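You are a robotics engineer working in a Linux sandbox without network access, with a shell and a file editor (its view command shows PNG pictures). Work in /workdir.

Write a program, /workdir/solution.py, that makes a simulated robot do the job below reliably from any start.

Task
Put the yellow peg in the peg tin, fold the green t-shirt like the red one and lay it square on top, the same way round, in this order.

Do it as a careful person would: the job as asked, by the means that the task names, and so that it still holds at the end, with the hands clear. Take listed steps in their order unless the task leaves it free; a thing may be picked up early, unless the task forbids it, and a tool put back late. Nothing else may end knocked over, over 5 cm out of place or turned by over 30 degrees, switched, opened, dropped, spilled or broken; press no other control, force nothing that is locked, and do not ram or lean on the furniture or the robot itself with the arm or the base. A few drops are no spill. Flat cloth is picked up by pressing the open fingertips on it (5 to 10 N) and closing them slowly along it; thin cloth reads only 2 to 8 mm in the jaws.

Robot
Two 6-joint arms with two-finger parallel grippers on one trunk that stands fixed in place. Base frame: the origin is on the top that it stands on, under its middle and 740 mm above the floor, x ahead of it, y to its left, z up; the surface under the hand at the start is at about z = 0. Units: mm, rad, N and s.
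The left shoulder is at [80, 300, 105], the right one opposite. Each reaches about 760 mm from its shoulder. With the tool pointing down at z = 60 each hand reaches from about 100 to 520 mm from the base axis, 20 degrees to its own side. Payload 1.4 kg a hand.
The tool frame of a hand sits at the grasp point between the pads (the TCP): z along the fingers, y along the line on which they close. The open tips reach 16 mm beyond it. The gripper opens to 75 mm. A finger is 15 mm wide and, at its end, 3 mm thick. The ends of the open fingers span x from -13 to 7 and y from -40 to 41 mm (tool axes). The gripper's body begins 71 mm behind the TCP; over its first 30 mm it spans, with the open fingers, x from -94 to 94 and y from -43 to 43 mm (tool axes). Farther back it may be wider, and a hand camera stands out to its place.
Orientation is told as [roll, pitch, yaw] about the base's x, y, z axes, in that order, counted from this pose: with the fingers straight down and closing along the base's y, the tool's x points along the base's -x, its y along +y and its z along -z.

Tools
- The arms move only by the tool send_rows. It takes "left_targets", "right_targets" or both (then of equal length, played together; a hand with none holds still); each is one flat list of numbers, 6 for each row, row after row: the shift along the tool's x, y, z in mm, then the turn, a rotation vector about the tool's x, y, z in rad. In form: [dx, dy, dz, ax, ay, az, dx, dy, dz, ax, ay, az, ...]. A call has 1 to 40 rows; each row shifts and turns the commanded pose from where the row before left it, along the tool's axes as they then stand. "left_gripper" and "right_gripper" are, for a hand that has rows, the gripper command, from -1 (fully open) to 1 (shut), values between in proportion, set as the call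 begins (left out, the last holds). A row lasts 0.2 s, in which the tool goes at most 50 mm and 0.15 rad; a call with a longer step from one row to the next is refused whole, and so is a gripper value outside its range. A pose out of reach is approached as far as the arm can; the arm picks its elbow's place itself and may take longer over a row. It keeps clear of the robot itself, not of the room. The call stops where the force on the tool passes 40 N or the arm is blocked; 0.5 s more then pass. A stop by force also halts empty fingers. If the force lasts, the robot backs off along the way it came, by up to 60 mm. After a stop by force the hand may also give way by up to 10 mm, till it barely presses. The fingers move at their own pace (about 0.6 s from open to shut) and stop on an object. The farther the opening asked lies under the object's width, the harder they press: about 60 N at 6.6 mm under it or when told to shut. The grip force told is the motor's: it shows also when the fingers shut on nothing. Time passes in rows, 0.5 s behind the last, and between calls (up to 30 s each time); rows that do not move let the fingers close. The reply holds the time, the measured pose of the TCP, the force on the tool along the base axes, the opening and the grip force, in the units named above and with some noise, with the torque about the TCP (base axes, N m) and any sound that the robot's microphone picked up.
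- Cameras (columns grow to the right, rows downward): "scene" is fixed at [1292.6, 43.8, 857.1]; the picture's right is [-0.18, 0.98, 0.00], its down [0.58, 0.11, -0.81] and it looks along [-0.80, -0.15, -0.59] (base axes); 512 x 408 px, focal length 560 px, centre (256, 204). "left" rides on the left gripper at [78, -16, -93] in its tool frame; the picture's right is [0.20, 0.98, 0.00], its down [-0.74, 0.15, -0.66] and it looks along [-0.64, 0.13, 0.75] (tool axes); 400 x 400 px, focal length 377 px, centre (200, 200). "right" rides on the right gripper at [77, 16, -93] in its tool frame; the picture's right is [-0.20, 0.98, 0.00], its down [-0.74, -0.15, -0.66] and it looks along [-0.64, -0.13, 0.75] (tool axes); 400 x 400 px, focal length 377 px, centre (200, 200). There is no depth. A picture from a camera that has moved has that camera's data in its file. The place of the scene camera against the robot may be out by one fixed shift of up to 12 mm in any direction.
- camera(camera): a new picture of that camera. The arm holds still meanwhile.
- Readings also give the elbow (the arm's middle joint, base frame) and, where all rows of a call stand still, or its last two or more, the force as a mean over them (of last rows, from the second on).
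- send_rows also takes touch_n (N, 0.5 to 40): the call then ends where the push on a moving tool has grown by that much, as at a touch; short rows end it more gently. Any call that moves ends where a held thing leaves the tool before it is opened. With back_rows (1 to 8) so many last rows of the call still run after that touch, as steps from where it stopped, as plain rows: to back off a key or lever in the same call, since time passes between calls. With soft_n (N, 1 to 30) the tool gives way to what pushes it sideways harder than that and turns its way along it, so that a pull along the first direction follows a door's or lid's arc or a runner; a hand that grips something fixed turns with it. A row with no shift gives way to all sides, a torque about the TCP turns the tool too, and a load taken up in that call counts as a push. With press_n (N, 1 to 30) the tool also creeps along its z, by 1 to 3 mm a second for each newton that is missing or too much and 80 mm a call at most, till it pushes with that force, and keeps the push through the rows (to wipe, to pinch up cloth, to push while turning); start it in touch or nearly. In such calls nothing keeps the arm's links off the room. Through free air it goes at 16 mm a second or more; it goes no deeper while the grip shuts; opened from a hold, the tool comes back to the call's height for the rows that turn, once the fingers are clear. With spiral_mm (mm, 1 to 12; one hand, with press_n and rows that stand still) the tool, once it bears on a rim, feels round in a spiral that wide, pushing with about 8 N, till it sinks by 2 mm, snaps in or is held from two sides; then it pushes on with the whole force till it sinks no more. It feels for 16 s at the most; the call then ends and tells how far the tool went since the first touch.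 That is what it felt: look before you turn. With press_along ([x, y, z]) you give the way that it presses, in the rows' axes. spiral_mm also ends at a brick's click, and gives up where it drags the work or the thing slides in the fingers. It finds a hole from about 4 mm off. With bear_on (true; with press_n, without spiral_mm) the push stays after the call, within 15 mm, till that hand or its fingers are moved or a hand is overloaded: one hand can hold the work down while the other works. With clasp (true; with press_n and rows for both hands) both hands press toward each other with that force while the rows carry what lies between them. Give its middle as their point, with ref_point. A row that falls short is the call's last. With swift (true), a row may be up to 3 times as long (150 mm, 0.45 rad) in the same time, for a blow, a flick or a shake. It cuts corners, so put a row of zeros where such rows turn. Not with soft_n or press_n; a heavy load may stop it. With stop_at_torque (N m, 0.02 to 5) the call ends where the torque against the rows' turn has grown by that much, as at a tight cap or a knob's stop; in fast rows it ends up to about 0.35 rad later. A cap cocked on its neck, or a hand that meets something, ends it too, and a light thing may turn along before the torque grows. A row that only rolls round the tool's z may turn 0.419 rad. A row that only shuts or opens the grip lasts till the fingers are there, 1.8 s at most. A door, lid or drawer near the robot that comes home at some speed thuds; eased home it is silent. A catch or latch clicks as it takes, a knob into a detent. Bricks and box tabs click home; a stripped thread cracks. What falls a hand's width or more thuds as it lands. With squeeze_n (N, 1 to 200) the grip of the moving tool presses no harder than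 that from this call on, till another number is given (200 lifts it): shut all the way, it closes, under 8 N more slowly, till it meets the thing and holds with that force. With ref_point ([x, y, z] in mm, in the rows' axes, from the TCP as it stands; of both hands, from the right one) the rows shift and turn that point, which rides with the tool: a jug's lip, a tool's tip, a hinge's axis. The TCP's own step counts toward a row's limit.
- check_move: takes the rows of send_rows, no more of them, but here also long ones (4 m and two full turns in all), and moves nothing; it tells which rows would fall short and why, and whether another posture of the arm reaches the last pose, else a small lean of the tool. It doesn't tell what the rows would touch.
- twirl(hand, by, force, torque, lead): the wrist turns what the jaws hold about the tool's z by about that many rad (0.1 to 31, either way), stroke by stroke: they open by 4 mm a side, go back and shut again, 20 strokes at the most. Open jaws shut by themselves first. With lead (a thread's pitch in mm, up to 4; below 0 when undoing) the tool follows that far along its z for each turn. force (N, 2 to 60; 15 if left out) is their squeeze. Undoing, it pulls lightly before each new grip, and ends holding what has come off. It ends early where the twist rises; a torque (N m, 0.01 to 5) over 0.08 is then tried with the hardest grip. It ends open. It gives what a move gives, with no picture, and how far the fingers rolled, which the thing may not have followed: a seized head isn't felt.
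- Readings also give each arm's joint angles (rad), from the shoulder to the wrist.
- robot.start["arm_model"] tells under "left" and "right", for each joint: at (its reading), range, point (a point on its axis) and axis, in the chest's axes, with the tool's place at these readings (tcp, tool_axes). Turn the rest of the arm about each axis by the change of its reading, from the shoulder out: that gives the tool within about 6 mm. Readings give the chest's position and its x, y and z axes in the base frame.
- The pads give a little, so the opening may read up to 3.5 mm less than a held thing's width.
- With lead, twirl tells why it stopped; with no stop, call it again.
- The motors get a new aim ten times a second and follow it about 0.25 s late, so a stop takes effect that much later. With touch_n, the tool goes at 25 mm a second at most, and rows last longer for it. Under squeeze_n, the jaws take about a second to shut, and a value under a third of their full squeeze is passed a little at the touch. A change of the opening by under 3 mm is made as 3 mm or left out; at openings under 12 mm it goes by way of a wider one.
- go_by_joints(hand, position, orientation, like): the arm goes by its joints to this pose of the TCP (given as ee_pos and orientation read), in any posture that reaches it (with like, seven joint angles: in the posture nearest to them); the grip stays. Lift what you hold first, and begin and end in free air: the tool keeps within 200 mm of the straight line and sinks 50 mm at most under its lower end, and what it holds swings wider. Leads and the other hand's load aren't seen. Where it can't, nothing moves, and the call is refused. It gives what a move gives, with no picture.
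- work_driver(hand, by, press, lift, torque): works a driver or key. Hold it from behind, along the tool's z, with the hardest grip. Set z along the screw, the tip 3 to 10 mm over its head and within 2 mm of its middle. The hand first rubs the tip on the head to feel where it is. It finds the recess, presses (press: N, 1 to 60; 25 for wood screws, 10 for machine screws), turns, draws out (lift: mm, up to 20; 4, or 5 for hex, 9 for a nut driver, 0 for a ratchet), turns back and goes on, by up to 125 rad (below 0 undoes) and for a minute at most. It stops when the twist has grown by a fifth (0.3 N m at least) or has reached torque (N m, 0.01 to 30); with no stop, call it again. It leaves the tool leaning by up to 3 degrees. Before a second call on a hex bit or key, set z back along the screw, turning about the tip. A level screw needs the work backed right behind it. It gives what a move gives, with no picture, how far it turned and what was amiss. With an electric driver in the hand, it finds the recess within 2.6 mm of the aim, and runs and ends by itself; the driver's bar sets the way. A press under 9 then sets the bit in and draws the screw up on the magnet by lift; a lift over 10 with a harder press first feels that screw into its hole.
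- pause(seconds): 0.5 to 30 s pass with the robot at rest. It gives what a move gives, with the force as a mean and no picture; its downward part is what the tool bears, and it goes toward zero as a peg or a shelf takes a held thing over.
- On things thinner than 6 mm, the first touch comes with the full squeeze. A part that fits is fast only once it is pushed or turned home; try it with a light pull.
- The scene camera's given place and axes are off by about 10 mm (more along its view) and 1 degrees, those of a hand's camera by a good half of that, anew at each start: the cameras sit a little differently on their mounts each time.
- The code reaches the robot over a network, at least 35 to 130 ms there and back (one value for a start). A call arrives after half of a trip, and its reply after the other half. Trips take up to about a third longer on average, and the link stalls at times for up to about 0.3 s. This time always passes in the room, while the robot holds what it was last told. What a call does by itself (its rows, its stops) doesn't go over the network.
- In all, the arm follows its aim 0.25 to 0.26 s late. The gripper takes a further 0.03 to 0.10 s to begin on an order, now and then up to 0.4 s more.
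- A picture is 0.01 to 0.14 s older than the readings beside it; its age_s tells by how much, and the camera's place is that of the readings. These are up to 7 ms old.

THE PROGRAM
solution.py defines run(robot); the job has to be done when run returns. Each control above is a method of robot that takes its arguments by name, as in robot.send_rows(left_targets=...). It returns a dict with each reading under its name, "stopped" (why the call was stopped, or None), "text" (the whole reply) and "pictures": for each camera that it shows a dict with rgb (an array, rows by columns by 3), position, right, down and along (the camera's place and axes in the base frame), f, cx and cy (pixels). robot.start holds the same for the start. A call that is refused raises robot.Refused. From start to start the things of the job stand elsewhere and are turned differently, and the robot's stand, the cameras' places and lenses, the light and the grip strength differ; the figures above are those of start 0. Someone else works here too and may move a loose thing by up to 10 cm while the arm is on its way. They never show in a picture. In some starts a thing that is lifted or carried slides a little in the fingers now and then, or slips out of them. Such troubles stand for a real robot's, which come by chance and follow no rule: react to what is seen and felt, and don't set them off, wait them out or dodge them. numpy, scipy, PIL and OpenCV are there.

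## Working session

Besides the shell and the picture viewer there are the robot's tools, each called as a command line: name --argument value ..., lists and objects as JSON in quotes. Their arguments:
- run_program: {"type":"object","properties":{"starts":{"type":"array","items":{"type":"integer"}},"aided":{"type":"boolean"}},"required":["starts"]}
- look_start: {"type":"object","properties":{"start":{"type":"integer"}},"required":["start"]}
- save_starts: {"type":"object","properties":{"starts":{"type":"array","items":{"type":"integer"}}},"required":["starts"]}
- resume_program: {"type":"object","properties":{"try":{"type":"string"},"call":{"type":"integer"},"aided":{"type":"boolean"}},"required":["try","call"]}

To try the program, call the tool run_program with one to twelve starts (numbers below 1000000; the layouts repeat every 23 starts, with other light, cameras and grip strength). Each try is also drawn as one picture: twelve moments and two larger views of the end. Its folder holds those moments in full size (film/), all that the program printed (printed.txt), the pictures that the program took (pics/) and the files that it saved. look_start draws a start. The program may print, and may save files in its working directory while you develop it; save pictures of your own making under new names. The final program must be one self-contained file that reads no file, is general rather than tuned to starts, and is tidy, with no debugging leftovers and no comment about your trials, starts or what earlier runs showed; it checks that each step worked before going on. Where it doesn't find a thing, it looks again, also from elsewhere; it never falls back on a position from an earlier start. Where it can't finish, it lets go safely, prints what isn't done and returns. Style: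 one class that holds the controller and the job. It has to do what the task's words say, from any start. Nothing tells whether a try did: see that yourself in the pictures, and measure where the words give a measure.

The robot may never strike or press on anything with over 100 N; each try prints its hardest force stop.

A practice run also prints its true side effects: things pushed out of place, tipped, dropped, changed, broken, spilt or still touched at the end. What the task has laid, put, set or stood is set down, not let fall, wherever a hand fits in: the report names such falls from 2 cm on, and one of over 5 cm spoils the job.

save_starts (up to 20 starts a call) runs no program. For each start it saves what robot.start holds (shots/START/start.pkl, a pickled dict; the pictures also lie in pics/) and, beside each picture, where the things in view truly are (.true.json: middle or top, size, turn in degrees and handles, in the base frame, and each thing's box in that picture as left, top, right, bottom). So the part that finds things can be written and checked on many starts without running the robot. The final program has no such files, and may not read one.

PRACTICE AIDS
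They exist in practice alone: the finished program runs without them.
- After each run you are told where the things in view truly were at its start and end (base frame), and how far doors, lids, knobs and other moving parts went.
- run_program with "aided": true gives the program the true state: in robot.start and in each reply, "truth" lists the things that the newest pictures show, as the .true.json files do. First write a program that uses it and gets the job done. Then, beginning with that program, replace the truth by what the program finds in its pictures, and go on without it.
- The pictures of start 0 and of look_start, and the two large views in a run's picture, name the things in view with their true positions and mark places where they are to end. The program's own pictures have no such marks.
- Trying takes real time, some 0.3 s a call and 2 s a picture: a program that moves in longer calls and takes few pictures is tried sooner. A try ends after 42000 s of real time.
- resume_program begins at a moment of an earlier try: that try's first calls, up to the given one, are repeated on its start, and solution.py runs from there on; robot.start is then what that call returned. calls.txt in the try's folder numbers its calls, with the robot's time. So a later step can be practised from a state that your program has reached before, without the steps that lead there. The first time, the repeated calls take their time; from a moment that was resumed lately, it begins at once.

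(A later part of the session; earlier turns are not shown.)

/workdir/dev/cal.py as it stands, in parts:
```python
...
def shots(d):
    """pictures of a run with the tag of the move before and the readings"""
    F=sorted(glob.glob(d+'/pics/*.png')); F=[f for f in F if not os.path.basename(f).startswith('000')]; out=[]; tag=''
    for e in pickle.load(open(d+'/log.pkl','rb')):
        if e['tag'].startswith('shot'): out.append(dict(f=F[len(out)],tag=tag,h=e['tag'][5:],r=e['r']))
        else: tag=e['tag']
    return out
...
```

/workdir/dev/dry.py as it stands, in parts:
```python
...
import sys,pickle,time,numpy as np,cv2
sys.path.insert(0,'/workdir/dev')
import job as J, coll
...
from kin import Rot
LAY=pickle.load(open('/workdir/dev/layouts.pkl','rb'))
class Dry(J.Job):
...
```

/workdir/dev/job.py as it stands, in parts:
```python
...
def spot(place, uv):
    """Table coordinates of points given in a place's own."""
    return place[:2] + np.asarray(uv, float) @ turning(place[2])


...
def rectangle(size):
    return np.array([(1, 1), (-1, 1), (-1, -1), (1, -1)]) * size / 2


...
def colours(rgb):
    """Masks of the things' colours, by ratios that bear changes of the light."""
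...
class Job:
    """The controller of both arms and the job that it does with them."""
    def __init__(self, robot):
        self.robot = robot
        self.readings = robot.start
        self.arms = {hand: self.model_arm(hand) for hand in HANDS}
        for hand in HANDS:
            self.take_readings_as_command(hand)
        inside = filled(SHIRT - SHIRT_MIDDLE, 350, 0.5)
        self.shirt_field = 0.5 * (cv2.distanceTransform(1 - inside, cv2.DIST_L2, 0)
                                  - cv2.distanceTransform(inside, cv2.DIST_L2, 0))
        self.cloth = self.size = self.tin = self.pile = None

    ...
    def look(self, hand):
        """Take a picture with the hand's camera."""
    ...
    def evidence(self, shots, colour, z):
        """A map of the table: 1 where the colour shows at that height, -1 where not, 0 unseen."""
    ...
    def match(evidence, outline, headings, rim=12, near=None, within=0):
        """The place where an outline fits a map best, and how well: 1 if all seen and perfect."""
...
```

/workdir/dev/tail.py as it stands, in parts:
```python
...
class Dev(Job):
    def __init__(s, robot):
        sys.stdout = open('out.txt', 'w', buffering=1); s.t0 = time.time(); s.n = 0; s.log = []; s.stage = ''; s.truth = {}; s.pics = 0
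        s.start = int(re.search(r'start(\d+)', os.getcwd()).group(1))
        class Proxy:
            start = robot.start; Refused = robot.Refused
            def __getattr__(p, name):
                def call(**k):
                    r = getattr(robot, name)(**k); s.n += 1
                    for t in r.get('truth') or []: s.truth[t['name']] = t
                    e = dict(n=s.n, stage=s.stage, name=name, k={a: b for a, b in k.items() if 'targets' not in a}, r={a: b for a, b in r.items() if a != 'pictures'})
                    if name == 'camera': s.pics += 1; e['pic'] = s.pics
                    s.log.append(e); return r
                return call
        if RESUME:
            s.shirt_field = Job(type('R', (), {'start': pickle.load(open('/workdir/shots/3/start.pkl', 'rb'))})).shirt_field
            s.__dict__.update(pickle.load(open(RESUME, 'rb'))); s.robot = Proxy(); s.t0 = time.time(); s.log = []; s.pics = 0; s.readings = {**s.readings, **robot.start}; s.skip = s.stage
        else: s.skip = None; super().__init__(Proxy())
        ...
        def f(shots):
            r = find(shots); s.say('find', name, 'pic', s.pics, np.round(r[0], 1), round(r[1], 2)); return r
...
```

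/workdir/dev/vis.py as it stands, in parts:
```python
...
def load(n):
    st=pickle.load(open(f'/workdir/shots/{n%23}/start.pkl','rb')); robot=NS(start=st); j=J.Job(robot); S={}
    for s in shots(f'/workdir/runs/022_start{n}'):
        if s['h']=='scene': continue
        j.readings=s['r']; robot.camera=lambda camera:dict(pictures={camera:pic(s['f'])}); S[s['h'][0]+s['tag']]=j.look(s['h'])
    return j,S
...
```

View /workdir/view/t.png

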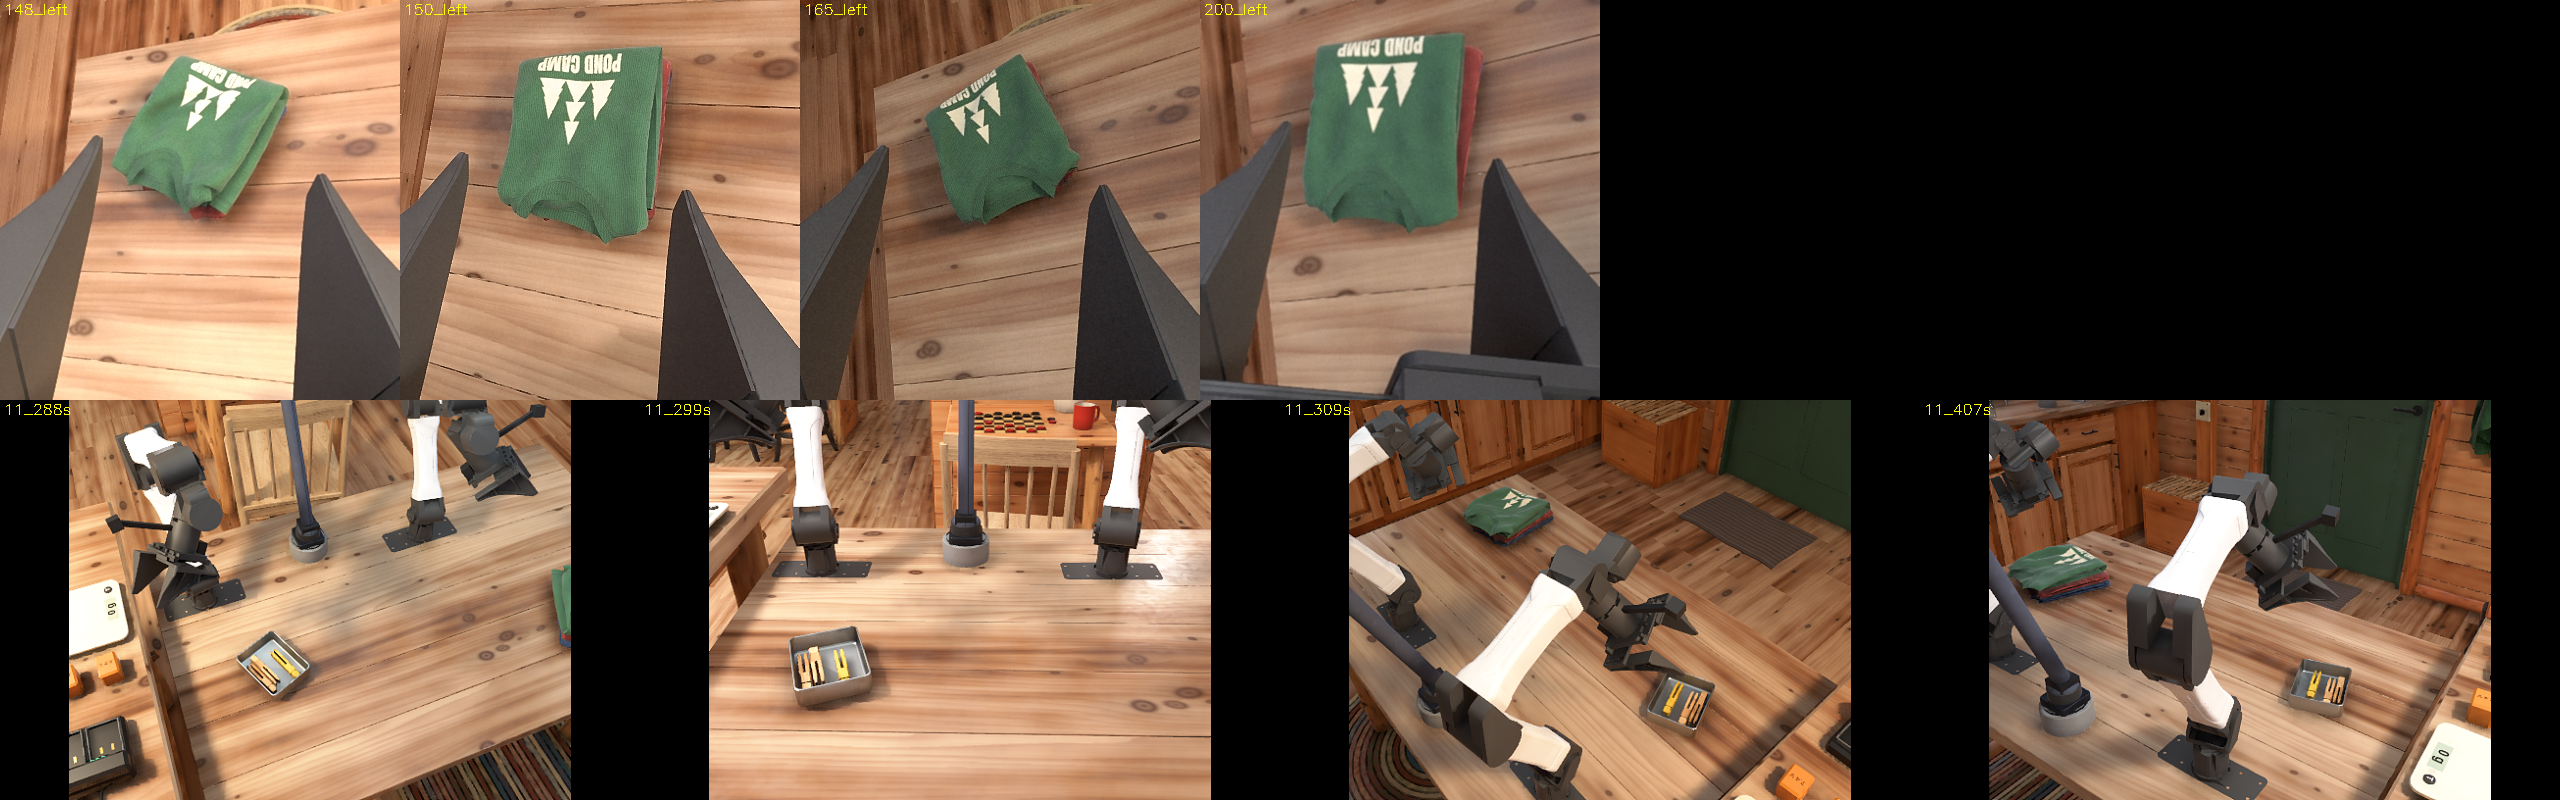

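```bash
cd /workdir; cat > dev/rl.py <<'E'
"""helpers for run folders made with tail.py"""
import sys,pickle,glob,os,json,numpy as np,cv2
sys.path.insert(0,'/workdir/dev')
import job as J
from types import SimpleNamespace as NS
LAY=pickle.load(open('/workdir/dev/layouts.pkl','rb'))
def pic(f):
    j=json.load(open(f[:-4]+'.json')); j={k:np.array(v) if isinstance(v,list) else v for k,v in j.items()}; j['rgb']=cv2.imread(f)[...,::-1].copy(); return j
def log(d):
    F=[f for f in sorted(glob.glob(d+'/pics/*.png')) if not os.path.basename(f).startswith('000')]; L=pickle.load(open(d+'/log.pkl','rb')); r=None
    for e in L:
        if 'pic' in e: e['file']=F[e['pic']-1]; e['readings']=r
        else: r=e['r']
    return L
def job(d,k=-1):
    j=J.Job(NS(start=pickle.load(open('/workdir/shots/3/start.pkl','rb')))); f=sorted(glob.glob(d+'/state_*.pkl'),key=lambda f:int(f.split('_')[-1][:-4]))[k]
    st=pickle.load(open(f,'rb')); j.__dict__.update({k:v for k,v in st.items() if k in('arms','cloth','size','tin','pile')}); return j
def shot(j,e):
    j.readings=e['readings']; j.robot.camera=lambda camera:dict(pictures={camera:pic(e['file'])}); return j.look(e['k']['camera'])
def ortho(e,place,z,half=(170,150),s=1):
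    u,v=np.meshgrid(np.arange(half[0],-half[0],-1/s),np.arange(half[1],-half[1],-1/s),indexing='ij'); P=(np.dstack([J.spot(place,np.dstack([u,v])),u*0+z])-e['p'])@e['R']
    return cv2.remap(cv2.imread(e['file']),(P[...,:2]/P[...,2:]*e['f']+199.5).astype('f4'),None,cv2.INTER_CUBIC)
def tile(ims,cols,out='/workdir/view/t.png'):
    H=max(i.shape[0] for i in ims); W=max(i.shape[1] for i in ims); ims=[np.pad(i,((0,H-i.shape[0]),(0,W-i.shape[1]),(0,0))) for i in ims]
    while len(ims)%cols: ims.append(ims[0]*0)
    cv2.imwrite(out,np.vstack([np.hstack(ims[i:i+cols]) for i in range(0,len(ims),cols)]))
def label(im,t): im=np.ascontiguousarray(im); cv2.putText(im,t,(3,14),0,.5,(0,255,255),1); return im
E
cat > /tmp/e.py <<'E'
import sys; sys.path.insert(0,'/workdir/dev')
from rl import *
ims=[]
for d in sorted(glob.glob('runs/023_*')):
    L=log(d); j=job(d); n=int(d[-3:]); t=LAY[n%23]['peg tin']; T=np.r_[t['centre'][:2],t['yaw']-90]
    e=[e for e in L if 'pic' in e and 'peg' in e['stage'] and e['readings']['right_finger_gap']<20][0]; s=shot(j,e)
    g=j.evidence([s],'within grey',27); o=J.rectangle(J.TIN+4); a=j.match(g,o,[T[2]],near=T,within=10)[1]; b=j.match(g,o,T[2]+np.arange(-30,31,5),near=T,within=120)[1]
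    im=cv2.imread(e['file']); c,_=cv2.findContours((s.colours['within grey']*s.clear).astype('u1'),cv2.RETR_LIST,cv2.CHAIN_APPROX_NONE); cv2.drawContours(im,c,-1,(255,255,0),1)
    P=(np.c_[J.spot(T,J.rectangle(J.TIN)),[35]*4]-e['p'])@e['R']; cv2.polylines(im,[(P[:,:2]/P[:,2:]*e['f']+199.5).astype('i4')],True,(0,0,255))
    ims.append(cv2.resize(label(im,f'{n} {a:.2f} {b:.2f}'),(320,320)))
L=log('runs/023_start416'); E=[e for e in L if 'pic' in e][-10:]; j=job('runs/023_start416')
for e in E[:3]:
    s=shot(j,e); im=cv2.imread(e['file']); c,_=cv2.findContours((s.colours['within grey']).astype('u1'),cv2.RETR_LIST,cv2.CHAIN_APPROX_NONE); cv2.drawContours(im,c,-1,(255,255,0),1); ims.append(cv2.resize(im,(320,320)))
tile(ims,5)
E
python3 /tmp/e.py; grep "peg tin" runs/023_start416/out.txt | cut -c1-90; sed -n '/===== folding the right/,$p' runs/023_start418/out.txt | cut -c1-210
```

```text
#24 t=62.4 w=322 find the peg tin pic 10 [ 430. -302.    6.] 0.9
#26 t=70.7 w=363 find the peg tin pic 11 [ 432. -304.    3.] 1.03
#44 t=106.8 w=573 find the peg tin pic 16 [ 432. -304.    3.] 0.84
#46 t=115.1 w=628 find the peg tin pic 17 [ 432. -306.    3.] 0.98
#48 t=123.4 w=684 find the peg tin pic 18 [ 432. -306.    3.] 0.97
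#50 t=131.6 w=738 find the peg tin pic 19 [ 432. -306.    3.] 0.96
#52 t=139.6 w=788 find the peg tin pic 20 [ 432. -306.    3.] 0.95
#54 t=147.6 w=827 find the peg tin pic 21 [ 432. -306.    3.] 0.96
#56 t=155.9 w=877 find the peg tin pic 22 [ 432. -306.    3.] 0.97
#58 t=164.1 w=928 find the peg tin pic 23 [ 432. -306.    3.] 0.97
#60 t=172.8 w=977 find the peg tin pic 24 [ 432. -306.    9.] 0.99
#62 t=181.5 w=1030 find the peg tin pic 25 [ 432. -306.    3.] 0.99
Stopped: can't make out the peg tin. Not done: putting the peg in the tin, folding the rig
#73 t=147.7 w=857 ===== folding the right side
#75 t=150.3 w=875 find the shirt pic 23 [159.  195.4  -3. ] 1.28
      truth {'centre': [357.0, 184.0, 2.0], 'corners': [[226.0, -60.0, 3.0], [577.0, 3.0, 2.0], [599.0, 336.0, 2.0], [259.0, 444.0, 3.0]], 'top_z': 8.0, 'neck': [155.0, 197.0, 2.0]}
#77 t=156.9 w=916 sleeve [159.7 198.5  -3.8] other 166.8
#79 t=159.7 w=971 pinch right [280. -30.  -0.] err [-2.  2.  8.] F [5. 3. 5.] gap 40.0
#80 t=165.9 w=1330 pinch right [282. -25.  -1.] err [0. 7. 8.] F [0. 1. 5.] gap 3.2
#81 t=167.9 w=1437 fold_side right [278. 194.  20.] err [-0. -5.  4.] F [-1. -3.  0.] gap 3.2
#83 t=169.7 w=1514 fold_side right [283. 259.  53.] err [  1.  -5. -16.] F [ 5. 12.  2.] gap 18.3
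#85 t=171.2 w=1526 rise right [283. 259. 103.] err [-0. -1. -7.] F [ 1.  2. -0.] gap 18.3
#86 t=176.2 w=1559 ===== folding the left side
#88 t=183.2 w=1605 find the shirt pic 27 [155.  183.4  -3. ] 1.07
      truth {'centre': [353.0, 203.0, 4.0], 'corners': [[156.0, 88.0, 6.0], [576.0, 76.0, 6.0], [589.0, 325.0, 2.0], [254.0, 427.0, 2.0]], 'top_z': 23.0, 'neck': [153.0, 180.0, 2.0]}
#90 t=187.7 w=1634 sleeve [152.2 179.2  -2.8] other 84.5
#92 t=190.3 w=1664 pinch left [302. 393.  -2.] err [ 2. -1.  6.] F [1. 1. 3.] gap 40.0
#93 t=196.5 w=1810 pinch left [302. 394.  -2.] err [ 2. -0.  7.] F [0. 0. 4.] gap 3.5
#94 t=198.4 w=1840 fold_side left [277. 181.  21.] err [2. 1. 5.] F [1. 1. 2.] gap 3.5
#96 t=200.3 w=1866 fold_side left [270. 116.  67.] err [-1.  1. -3.] F [-2.  2. -3.] gap 18.6
#98 t=201.7 w=1872 rise left [269. 116. 105.] err [-1.  0. -5.] F [-2.  1. -3.] gap 18.6
#99 t=205.8 w=1880 ===== centring the shirt
#101 t=212.8 w=1895 find the folded shirt pic 31 [366.7 186.1  -4.7 426.2 180.3] 0.9
#103 t=220.7 w=1911 find the folded shirt pic 32 [364.3 188.5  -4.2 431.4 181.1] 1
      truth {'centre': [350.0, 188.0, 7.0], 'corners': [[152.0, 112.0, 5.0], [569.0, 80.0, 4.0], [587.0, 258.0, 2.0], [169.0, 294.0, 5.0]], 'top_z': 24.0, 'neck': [154.0, 203.0, 2.0]}
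#105 t=226.1 w=1927 slide left [368. 145.   1.] err [ 2. -3.  7.] F [ 1. -1.  4.] gap 75.1
#106 t=228.0 w=1961 slide left [377.  24.   3.] err [-0.  9.  9.] F [-7.  8.  1.] gap 75.1
#107 t=228.9 w=1978 slide left [379.  15.   3.] err [1. 9. 9.] F [-4.  6.  1.] gap 75.1
#108 t=230.3 w=1995 rise left [379.  16.  72.] err [ 0.  2. -8.] F [-1.  2. -3.] gap 75.1
#110 t=235.7 w=2009 find the folded shirt pic 33 [3.722e+02 6.450e+01 1.000e-01 4.354e+02 1.775e+02] 1
      truth {'centre': [358.0, 64.0, 7.0], 'corners': [[180.0, 164.0, 4.0], [161.0, -18.0, 6.0], [588.0, -17.0, 3.0], [576.0, 162.0, 13.0]], 'top_z': 24.0, 'neck': [164.0, 73.0, 2.0]}
#110 t=235.7 w=2009 ===== folding the shirt across
#113 t=245.0 w=2029 together left [168. 130.  51.] err [ 0. -2.  1.] F [ 3. -1.  0.] gap 46.1
#113 t=245.0 w=2029 together right [166.  -4.  48.] err [-2. -1. -2.] F [3. 3. 1.] gap 45.8
#115 t=246.7 w=2044 pinch left [169. 129.   5.] err [ 1. -3.  9.] F [1. 1. 8.] gap 45.8
#115 t=246.7 w=2044 pinch right [168.   3.   7.] err [ 0.  7. 11.] F [ 0. -0.  5.] gap 45.8
#116 t=248.7 w=2085 pinch left [173. 127.   2.] err [ 5. -5.  7.] F [1. 1. 5.] gap 0.0
#116 t=248.7 w=2085 pinch right [171.   8.   8.] err [ 3. 11. 13.] F [-0. -2.  5.] gap 2.9
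#117 t=250.0 w=2116 pinch left [165. 131.  38.] err [-2. -1. -3.] F [ 0.  1. -3.] gap 45.5
#117 t=250.0 w=2116 pinch right [163.  -7.  36.] err [-4. -3. -5.] F [ 1. -2. -4.] gap 46.1
#118 t=251.4 w=2135 pinch left [168. 128.   5.] err [ 1. -4. 13.] F [ 1.  1. 12.] gap 45.2
#118 t=251.4 w=2135 pinch right [169.   5.   7.] err [ 1.  9. 15.] F [-0. -2.  7.] gap 46.1
#119 t=253.2 w=2178 pinch left [177. 123.   3.] err [10. -9. 12.] F [ 2.  0. 10.] gap 0.0
#119 t=253.2 w=2178 pinch right [173.  10.   7.] err [ 5. 14. 16.] F [-1. -0.  7.] gap 3.5
#120 t=254.5 w=2218 pinch left [164. 132.  33.] err [-3. -0. -4.] F [-1.  1. -2.] gap 46.4
#120 t=254.5 w=2218 pinch right [164.  -7.  31.] err [-3. -3. -6.] F [-0.  0. -3.] gap 46.4
#121 t=255.9 w=2241 pinch left [169. 128.   5.] err [ 2. -4. 17.] F [ 1.  3. 17.] gap 46.1
#121 t=255.9 w=2241 pinch right [170.  10.   6.] err [ 3. 14. 18.] F [-0. -2.  7.] gap 46.1
#122 t=257.7 w=2283 pinch left [182. 119.   3.] err [ 15. -13.  16.] F [ 1.  1. 13.] gap 0.0
#122 t=257.7 w=2283 pinch right [175.  15.   7.] err [ 7. 19. 20.] F [-0. -1.  8.] gap 4.1
#123 t=259.0 w=2320 pinch left [163. 132.  29.] err [-4.  0. -4.] F [-0. -0. -2.] gap 46.4
#123 t=259.0 w=2320 pinch right [163.  -6.  26.] err [-5. -2. -7.] F [ 0. -0. -3.] gap 46.4
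Stopped: the fingers get no hold of the green shirt. Not done: folding the shirt across, turning the shirt, lining the shirt up with the pile, laying the shirt on the pile, checking the pile.
#124 t=260.2 w=2326 withdraw left [163. 132.  29.] err [-0.  0.  0.] F [-0. -0.  1.] gap 46.4
#125 t=261.9 w=2331 rise left [162. 134. 125.] err [-1.  1. -5.] F [ 1.  0. -2.] gap 46.4
#127 t=265.9 w=2346 withdraw right [162.  -6.  27.] err [-1. -0.  0.] F [0. 1. 0.] gap 46.4
#128 t=267.2 w=2352 rise right [162.  -6. 123.] err [-1. -1. -7.] F [ 0. -1. -3.] gap 46.4
```

View /workdir/view/t.png

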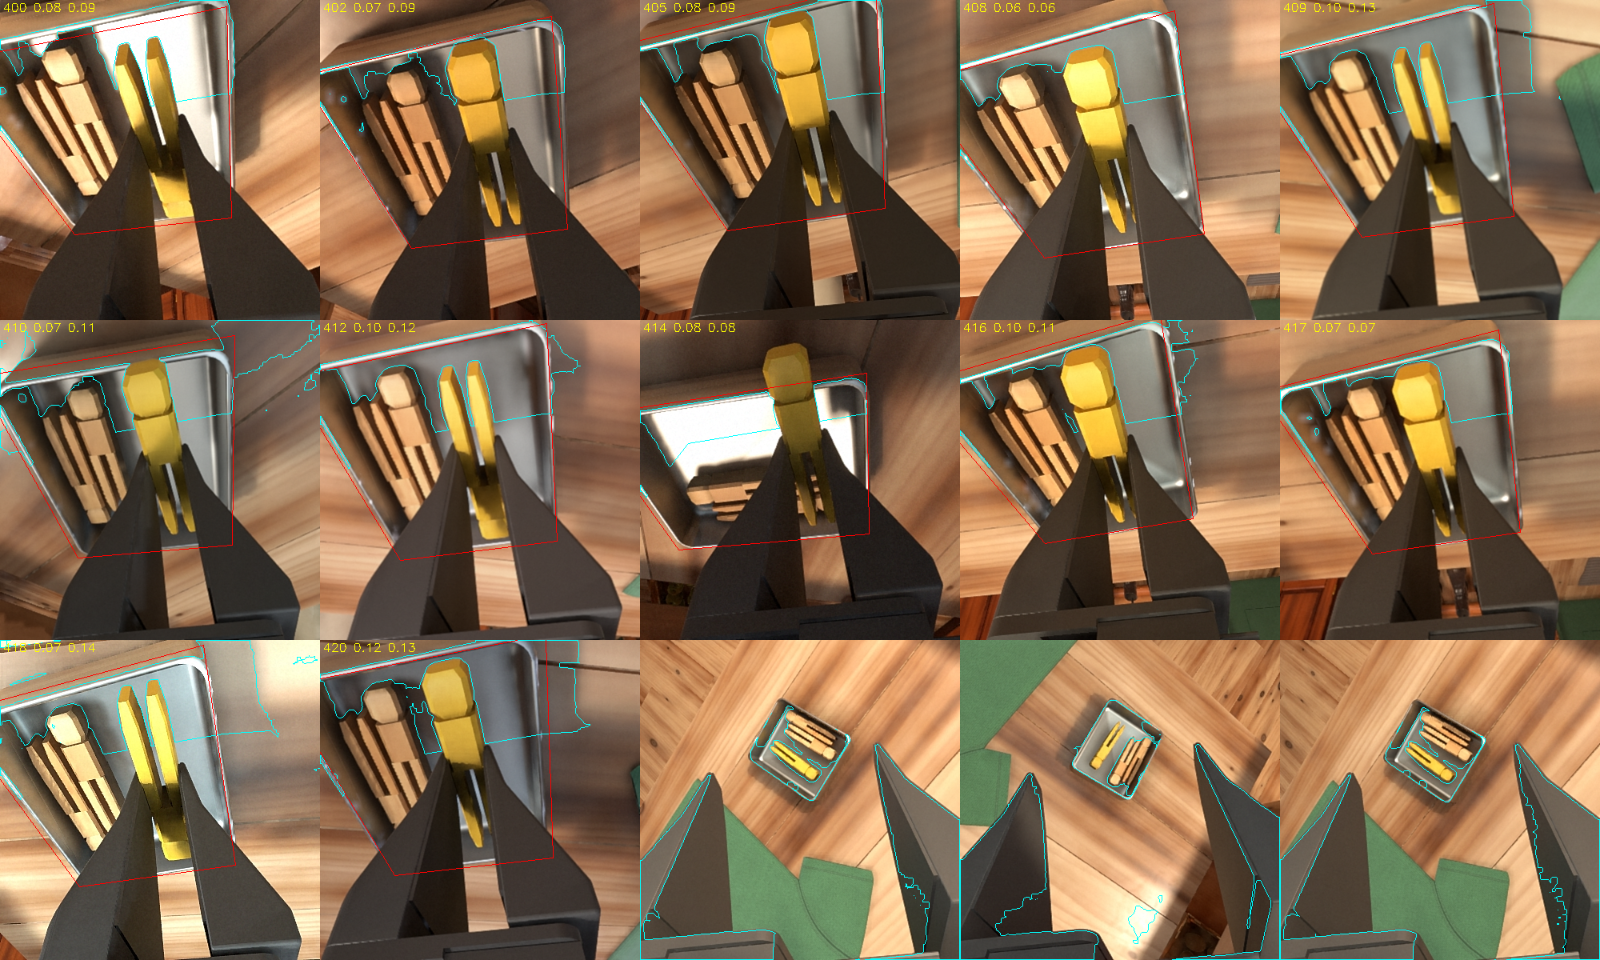

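```bash
cd /workdir; cat > dev/stages.py <<'E'
"""orthophotos of the last look of each cloth stage"""
from rl import *
ims=[];ST=['centring the shirt','folding the shirt across','turning the shirt','lining the shirt up with the pile','checking the pile']
for d in sys.argv[1:]:
    L=log(d); row=[]
    for k,st in enumerate([ST[0]]+ST):
        E=[e for e in L if 'p' in e and e['stage']==st]
        if k in(3,4): E=[e for e in E if np.hypot(*(e['p'][:2]+e['R'][:2,2]*-e['p'][2]/e['R'][2,2]-e['cloth'][:2]))<120]
        if not E: row.append(np.zeros((480,240,3),'u1')); continue
        e=E[0 if k==0 else -1]; pl=e['cloth'].copy()
        if k==4: pl[2]=e['pile'][2]
        if k==5: pl=e['pile']
        im=ortho(e,pl,55 if k==5 else 12,(240,120) if k<2 else (140,120))
        if k>1:
            cv2.rectangle(im,(120-94,140-114),(120+94,140+114),(0,255,255),1)
        row.append(label(im,d[-3:]+' '+st[:9]))
    ims.append(row)
A=np.hstack([np.vstack(r[:2]) for r in ims]); B=np.hstack([np.vstack([i[:280] for i in r[2:]]) for r in ims]); cv2.imwrite('/workdir/view/t.png',np.hstack([A,np.pad(B,((0,120),(0,0),(0,0)))]))
E
python3 dev/stages.py runs/023_start{409,412,414,418,420}; sed -n '/===== centring/,$p' runs/023_start420/out.txt | grep -v 'rise\|truth.*yaw' | cut -c1-190
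```

```text
#111 t=267.3 w=1971 ===== centring the shirt
#113 t=274.4 w=1985 find the folded shirt pic 37 [471.8  18.4   0.7 437.  177.4] 1
      truth {'centre': [453.0, 18.0, 7.0], 'corners': [[267.0, 112.0, 6.0], [266.0, -79.0, 9.0], [683.0, -67.0, 10.0], [683.0, 103.0, 12.0]], 'top_z': 23.0, 'neck': [258.0, 11.0, 2.0]}
#115 t=280.4 w=2009 slide left [355.  25.   8.] err [ 3. -1. 14.] F [ 5. -4.  9.] gap 74.5
#116 t=282.2 w=2041 slide left [271.  26.   9.] err [19. -9. 15.] F [ 4. -1.  9.] gap 74.5
#117 t=283.3 w=2064 slide left [253.  31.  10.] err [ 20. -13.  16.] F [ 6. -3. 10.] gap 74.5
#120 t=288.2 w=2094 find the folded shirt pic 38 [378.6  23.2   1.  433.6 177. ] 1
      truth {'centre': [359.0, 23.0, 7.0], 'corners': [[172.0, 118.0, 5.0], [169.0, -72.0, 9.0], [591.0, -61.0, 11.0], [590.0, 105.0, 13.0]], 'top_z': 24.0, 'neck': [161.0, 17.0, 2.0]}
#120 t=288.2 w=2094 ===== folding the shirt across
#123 t=297.4 w=2114 together left [173.  89.  51.] err [1. 1. 1.] F [ 3. -3.  2.] gap 45.6
#123 t=297.4 w=2114 together right [174. -48.  52.] err [0. 1. 2.] F [4. 2. 2.] gap 45.9
#125 t=298.9 w=2130 pinch left [180.  78.  11.] err [  8. -10.  15.] F [-1.  2.  8.] gap 45.4
#125 t=298.9 w=2130 pinch right [179. -37.   9.] err [ 5. 11. 13.] F [ 0. -1.  6.] gap 45.9
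#126 t=300.5 w=2164 pinch left [186.  73.  11.] err [ 14. -14.  15.] F [1. 2. 8.] gap 3.1
#126 t=300.5 w=2164 pinch right [183. -33.   9.] err [ 9. 15. 14.] F [-0. -2.  5.] gap 3.6
#127 t=304.3 w=2258 together left [572.  93.  28.] err [-5. -2.  6.] F [-8.  2.  0.] gap 2.8
#127 t=304.3 w=2258 together right [577. -38.  36.] err [-3.  4. 14.] F [-7. -1.  0.] gap 3.6
#129 t=306.5 w=2326 together left [579. 184.  79.] err [  3.  -1. -11.] F [10. -1.  1.] gap 19.9
#129 t=306.5 w=2326 together right [ 583. -131.   79.] err [  2.   1. -11.] F [-2. -1. -2.] gap 19.6
#132 t=314.6 w=2358 find the folded shirt pic 41 [516.   22.4 184.7 214.  183.2] 1
      truth {'centre': [508.0, 23.0, 13.0], 'corners': [[400.0, 105.0, 19.0], [415.0, -72.0, 23.0], [623.0, -55.0, 9.0], [605.0, 121.0, 8.0]], 'top_z': 32.0, 'neck': [620.0, 27.0, 5.0]}
#132 t=314.6 w=2358 ===== turning the shirt
#134 t=317.2 w=2369 find the red shirt pic 42 [364. 450. -20.] 1.0
#136 t=325.3 w=2402 find the red shirt pic 43 [366. 448. -18.] 1.13
#138 t=331.0 w=2450 slide left [519.  22.  19.] err [ 3. -0. 21.] F [-9.  6.  2.] gap 75.0
#139 t=338.8 w=2765 slide left [398. 146.  10.] err [-2. -4. 12.] F [ 5. -0.  7.] gap 75.0
#140 t=339.7 w=2803 slide left [399. 148.  10.] err [-3. -7. 12.] F [-0. -1.  6.] gap 75.0
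#143 t=343.6 w=2851 find the folded shirt pic 44 [413.4 148.9 330.7 221.9 180.5] 1
      truth {'centre': [414.0, 146.0, 12.0], 'corners': [[282.0, 113.0, 5.0], [458.0, 19.0, 22.0], [543.0, 172.0, 25.0], [355.0, 273.0, 15.0]], 'top_z': 32.0, 'neck': [316.0, 202.0, 4.0]}
#143 t=343.6 w=2851 ===== lining the shirt up with the pile
#145 t=345.9 w=2857 find the red shirt pic 45 [362. 450. -19.] 0.97
#147 t=353.9 w=2884 find the red shirt pic 46 [366. 448. -19.] 1.13
#149 t=359.5 w=2919 slide left [416. 150.  11.] err [ 3.  2. 13.] F [ 5. -1.  7.] gap 75.0
#150 t=361.2 w=2973 slide left [321. 223.  11.] err [ 28. -12.  13.] F [ 5. -3. 10.] gap 75.0
#151 t=362.4 w=3011 slide left [298. 233.  10.] err [ 33. -14.  12.] F [ 5. -2. 11.] gap 75.0
#154 t=368.0 w=3059 find the folded shirt pic 47 [297.3 227.5 342.7 218.7 181.6] 1
      truth {'centre': [300.0, 224.0, 12.0], 'corners': [[177.0, 166.0, 4.0], [369.0, 109.0, 22.0], [421.0, 276.0, 15.0], [218.0, 338.0, 14.0]], 'top_z': 31.0, 'neck': [194.0, 261.0, 4.0]}
#156 t=370.2 w=3066 find the red shirt pic 48 [366. 448. -17.] 0.97
#158 t=378.1 w=3086 find the red shirt pic 49 [362. 450. -17.] 1.13
#158 t=378.1 w=3086 ===== laying the shirt on the pile
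#160 t=384.1 w=3112 pinch left [322. 303.   9.] err [ 1.  1. 12.] F [ 1.  0. 10.] gap 55.7
#161 t=385.9 w=3162 pinch left [320. 298.   9.] err [-0. -5. 13.] F [ 0. -0.  8.] gap 5.3
#162 t=389.8 w=3261 draw_onto_pile left [382. 513.  66.] err [1. 3. 8.] F [ 1. -0.  3.] gap 5.0
#164 t=391.4 w=3301 draw_onto_pile left [389. 546. 107.] err [-1.  3. -5.] F [5. 4. 2.] gap 30.2
#165 t=392.7 w=3309 ===== checking the pile
#167 t=397.9 w=3321 find the folded shirt pic 51 [365.2 464.7 -11.9 215.1 185.5] 1
      truth {'centre': [370.0, 459.0, 54.0], 'corners': [[249.0, 388.0, 49.0], [448.0, 348.0, 60.0], [482.0, 523.0, 60.0], [291.0, 573.0, 46.0]], 'top_z': 84.0, 'neck': [263.0, 490.0, 42.0]}
Stopped: the green shirt lies 25 mm off the red one. Not done: checking the pile.Traceback (most recent call last):
  File "/workdir/dev/stages.py", line 18, in <module>
    A=np.hstack([np.vstack(r[:2]) for r in ims]); B=np.hstack([np.vstack([i[:280] for i in r[2:]]) for r in ims]); cv2.imwrite('/workdir/view/t.png',np.hstack([A,np.pad(B,((0,120),(0,0),(0,0)))]))
                                                                                                                                                     ~~~~~~~~~^^^^^^^^^^^^^^^^^^^^^^^^^^^^^^^^^^^^^
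    return _nx.concatenate(arrs, 1, dtype=dtype, casting=casting)
           ~~~~~~~~~~~~~~~^^^^^^^^^^^^^^^^^^^^^^^^^^^^^^^^^^^^^^^
ValueError: all the input array dimensions except for the concatenation axis must match exactly, but along dimension 0, the array at index 0 has size 960 and the array at index 1 has size 1240
```

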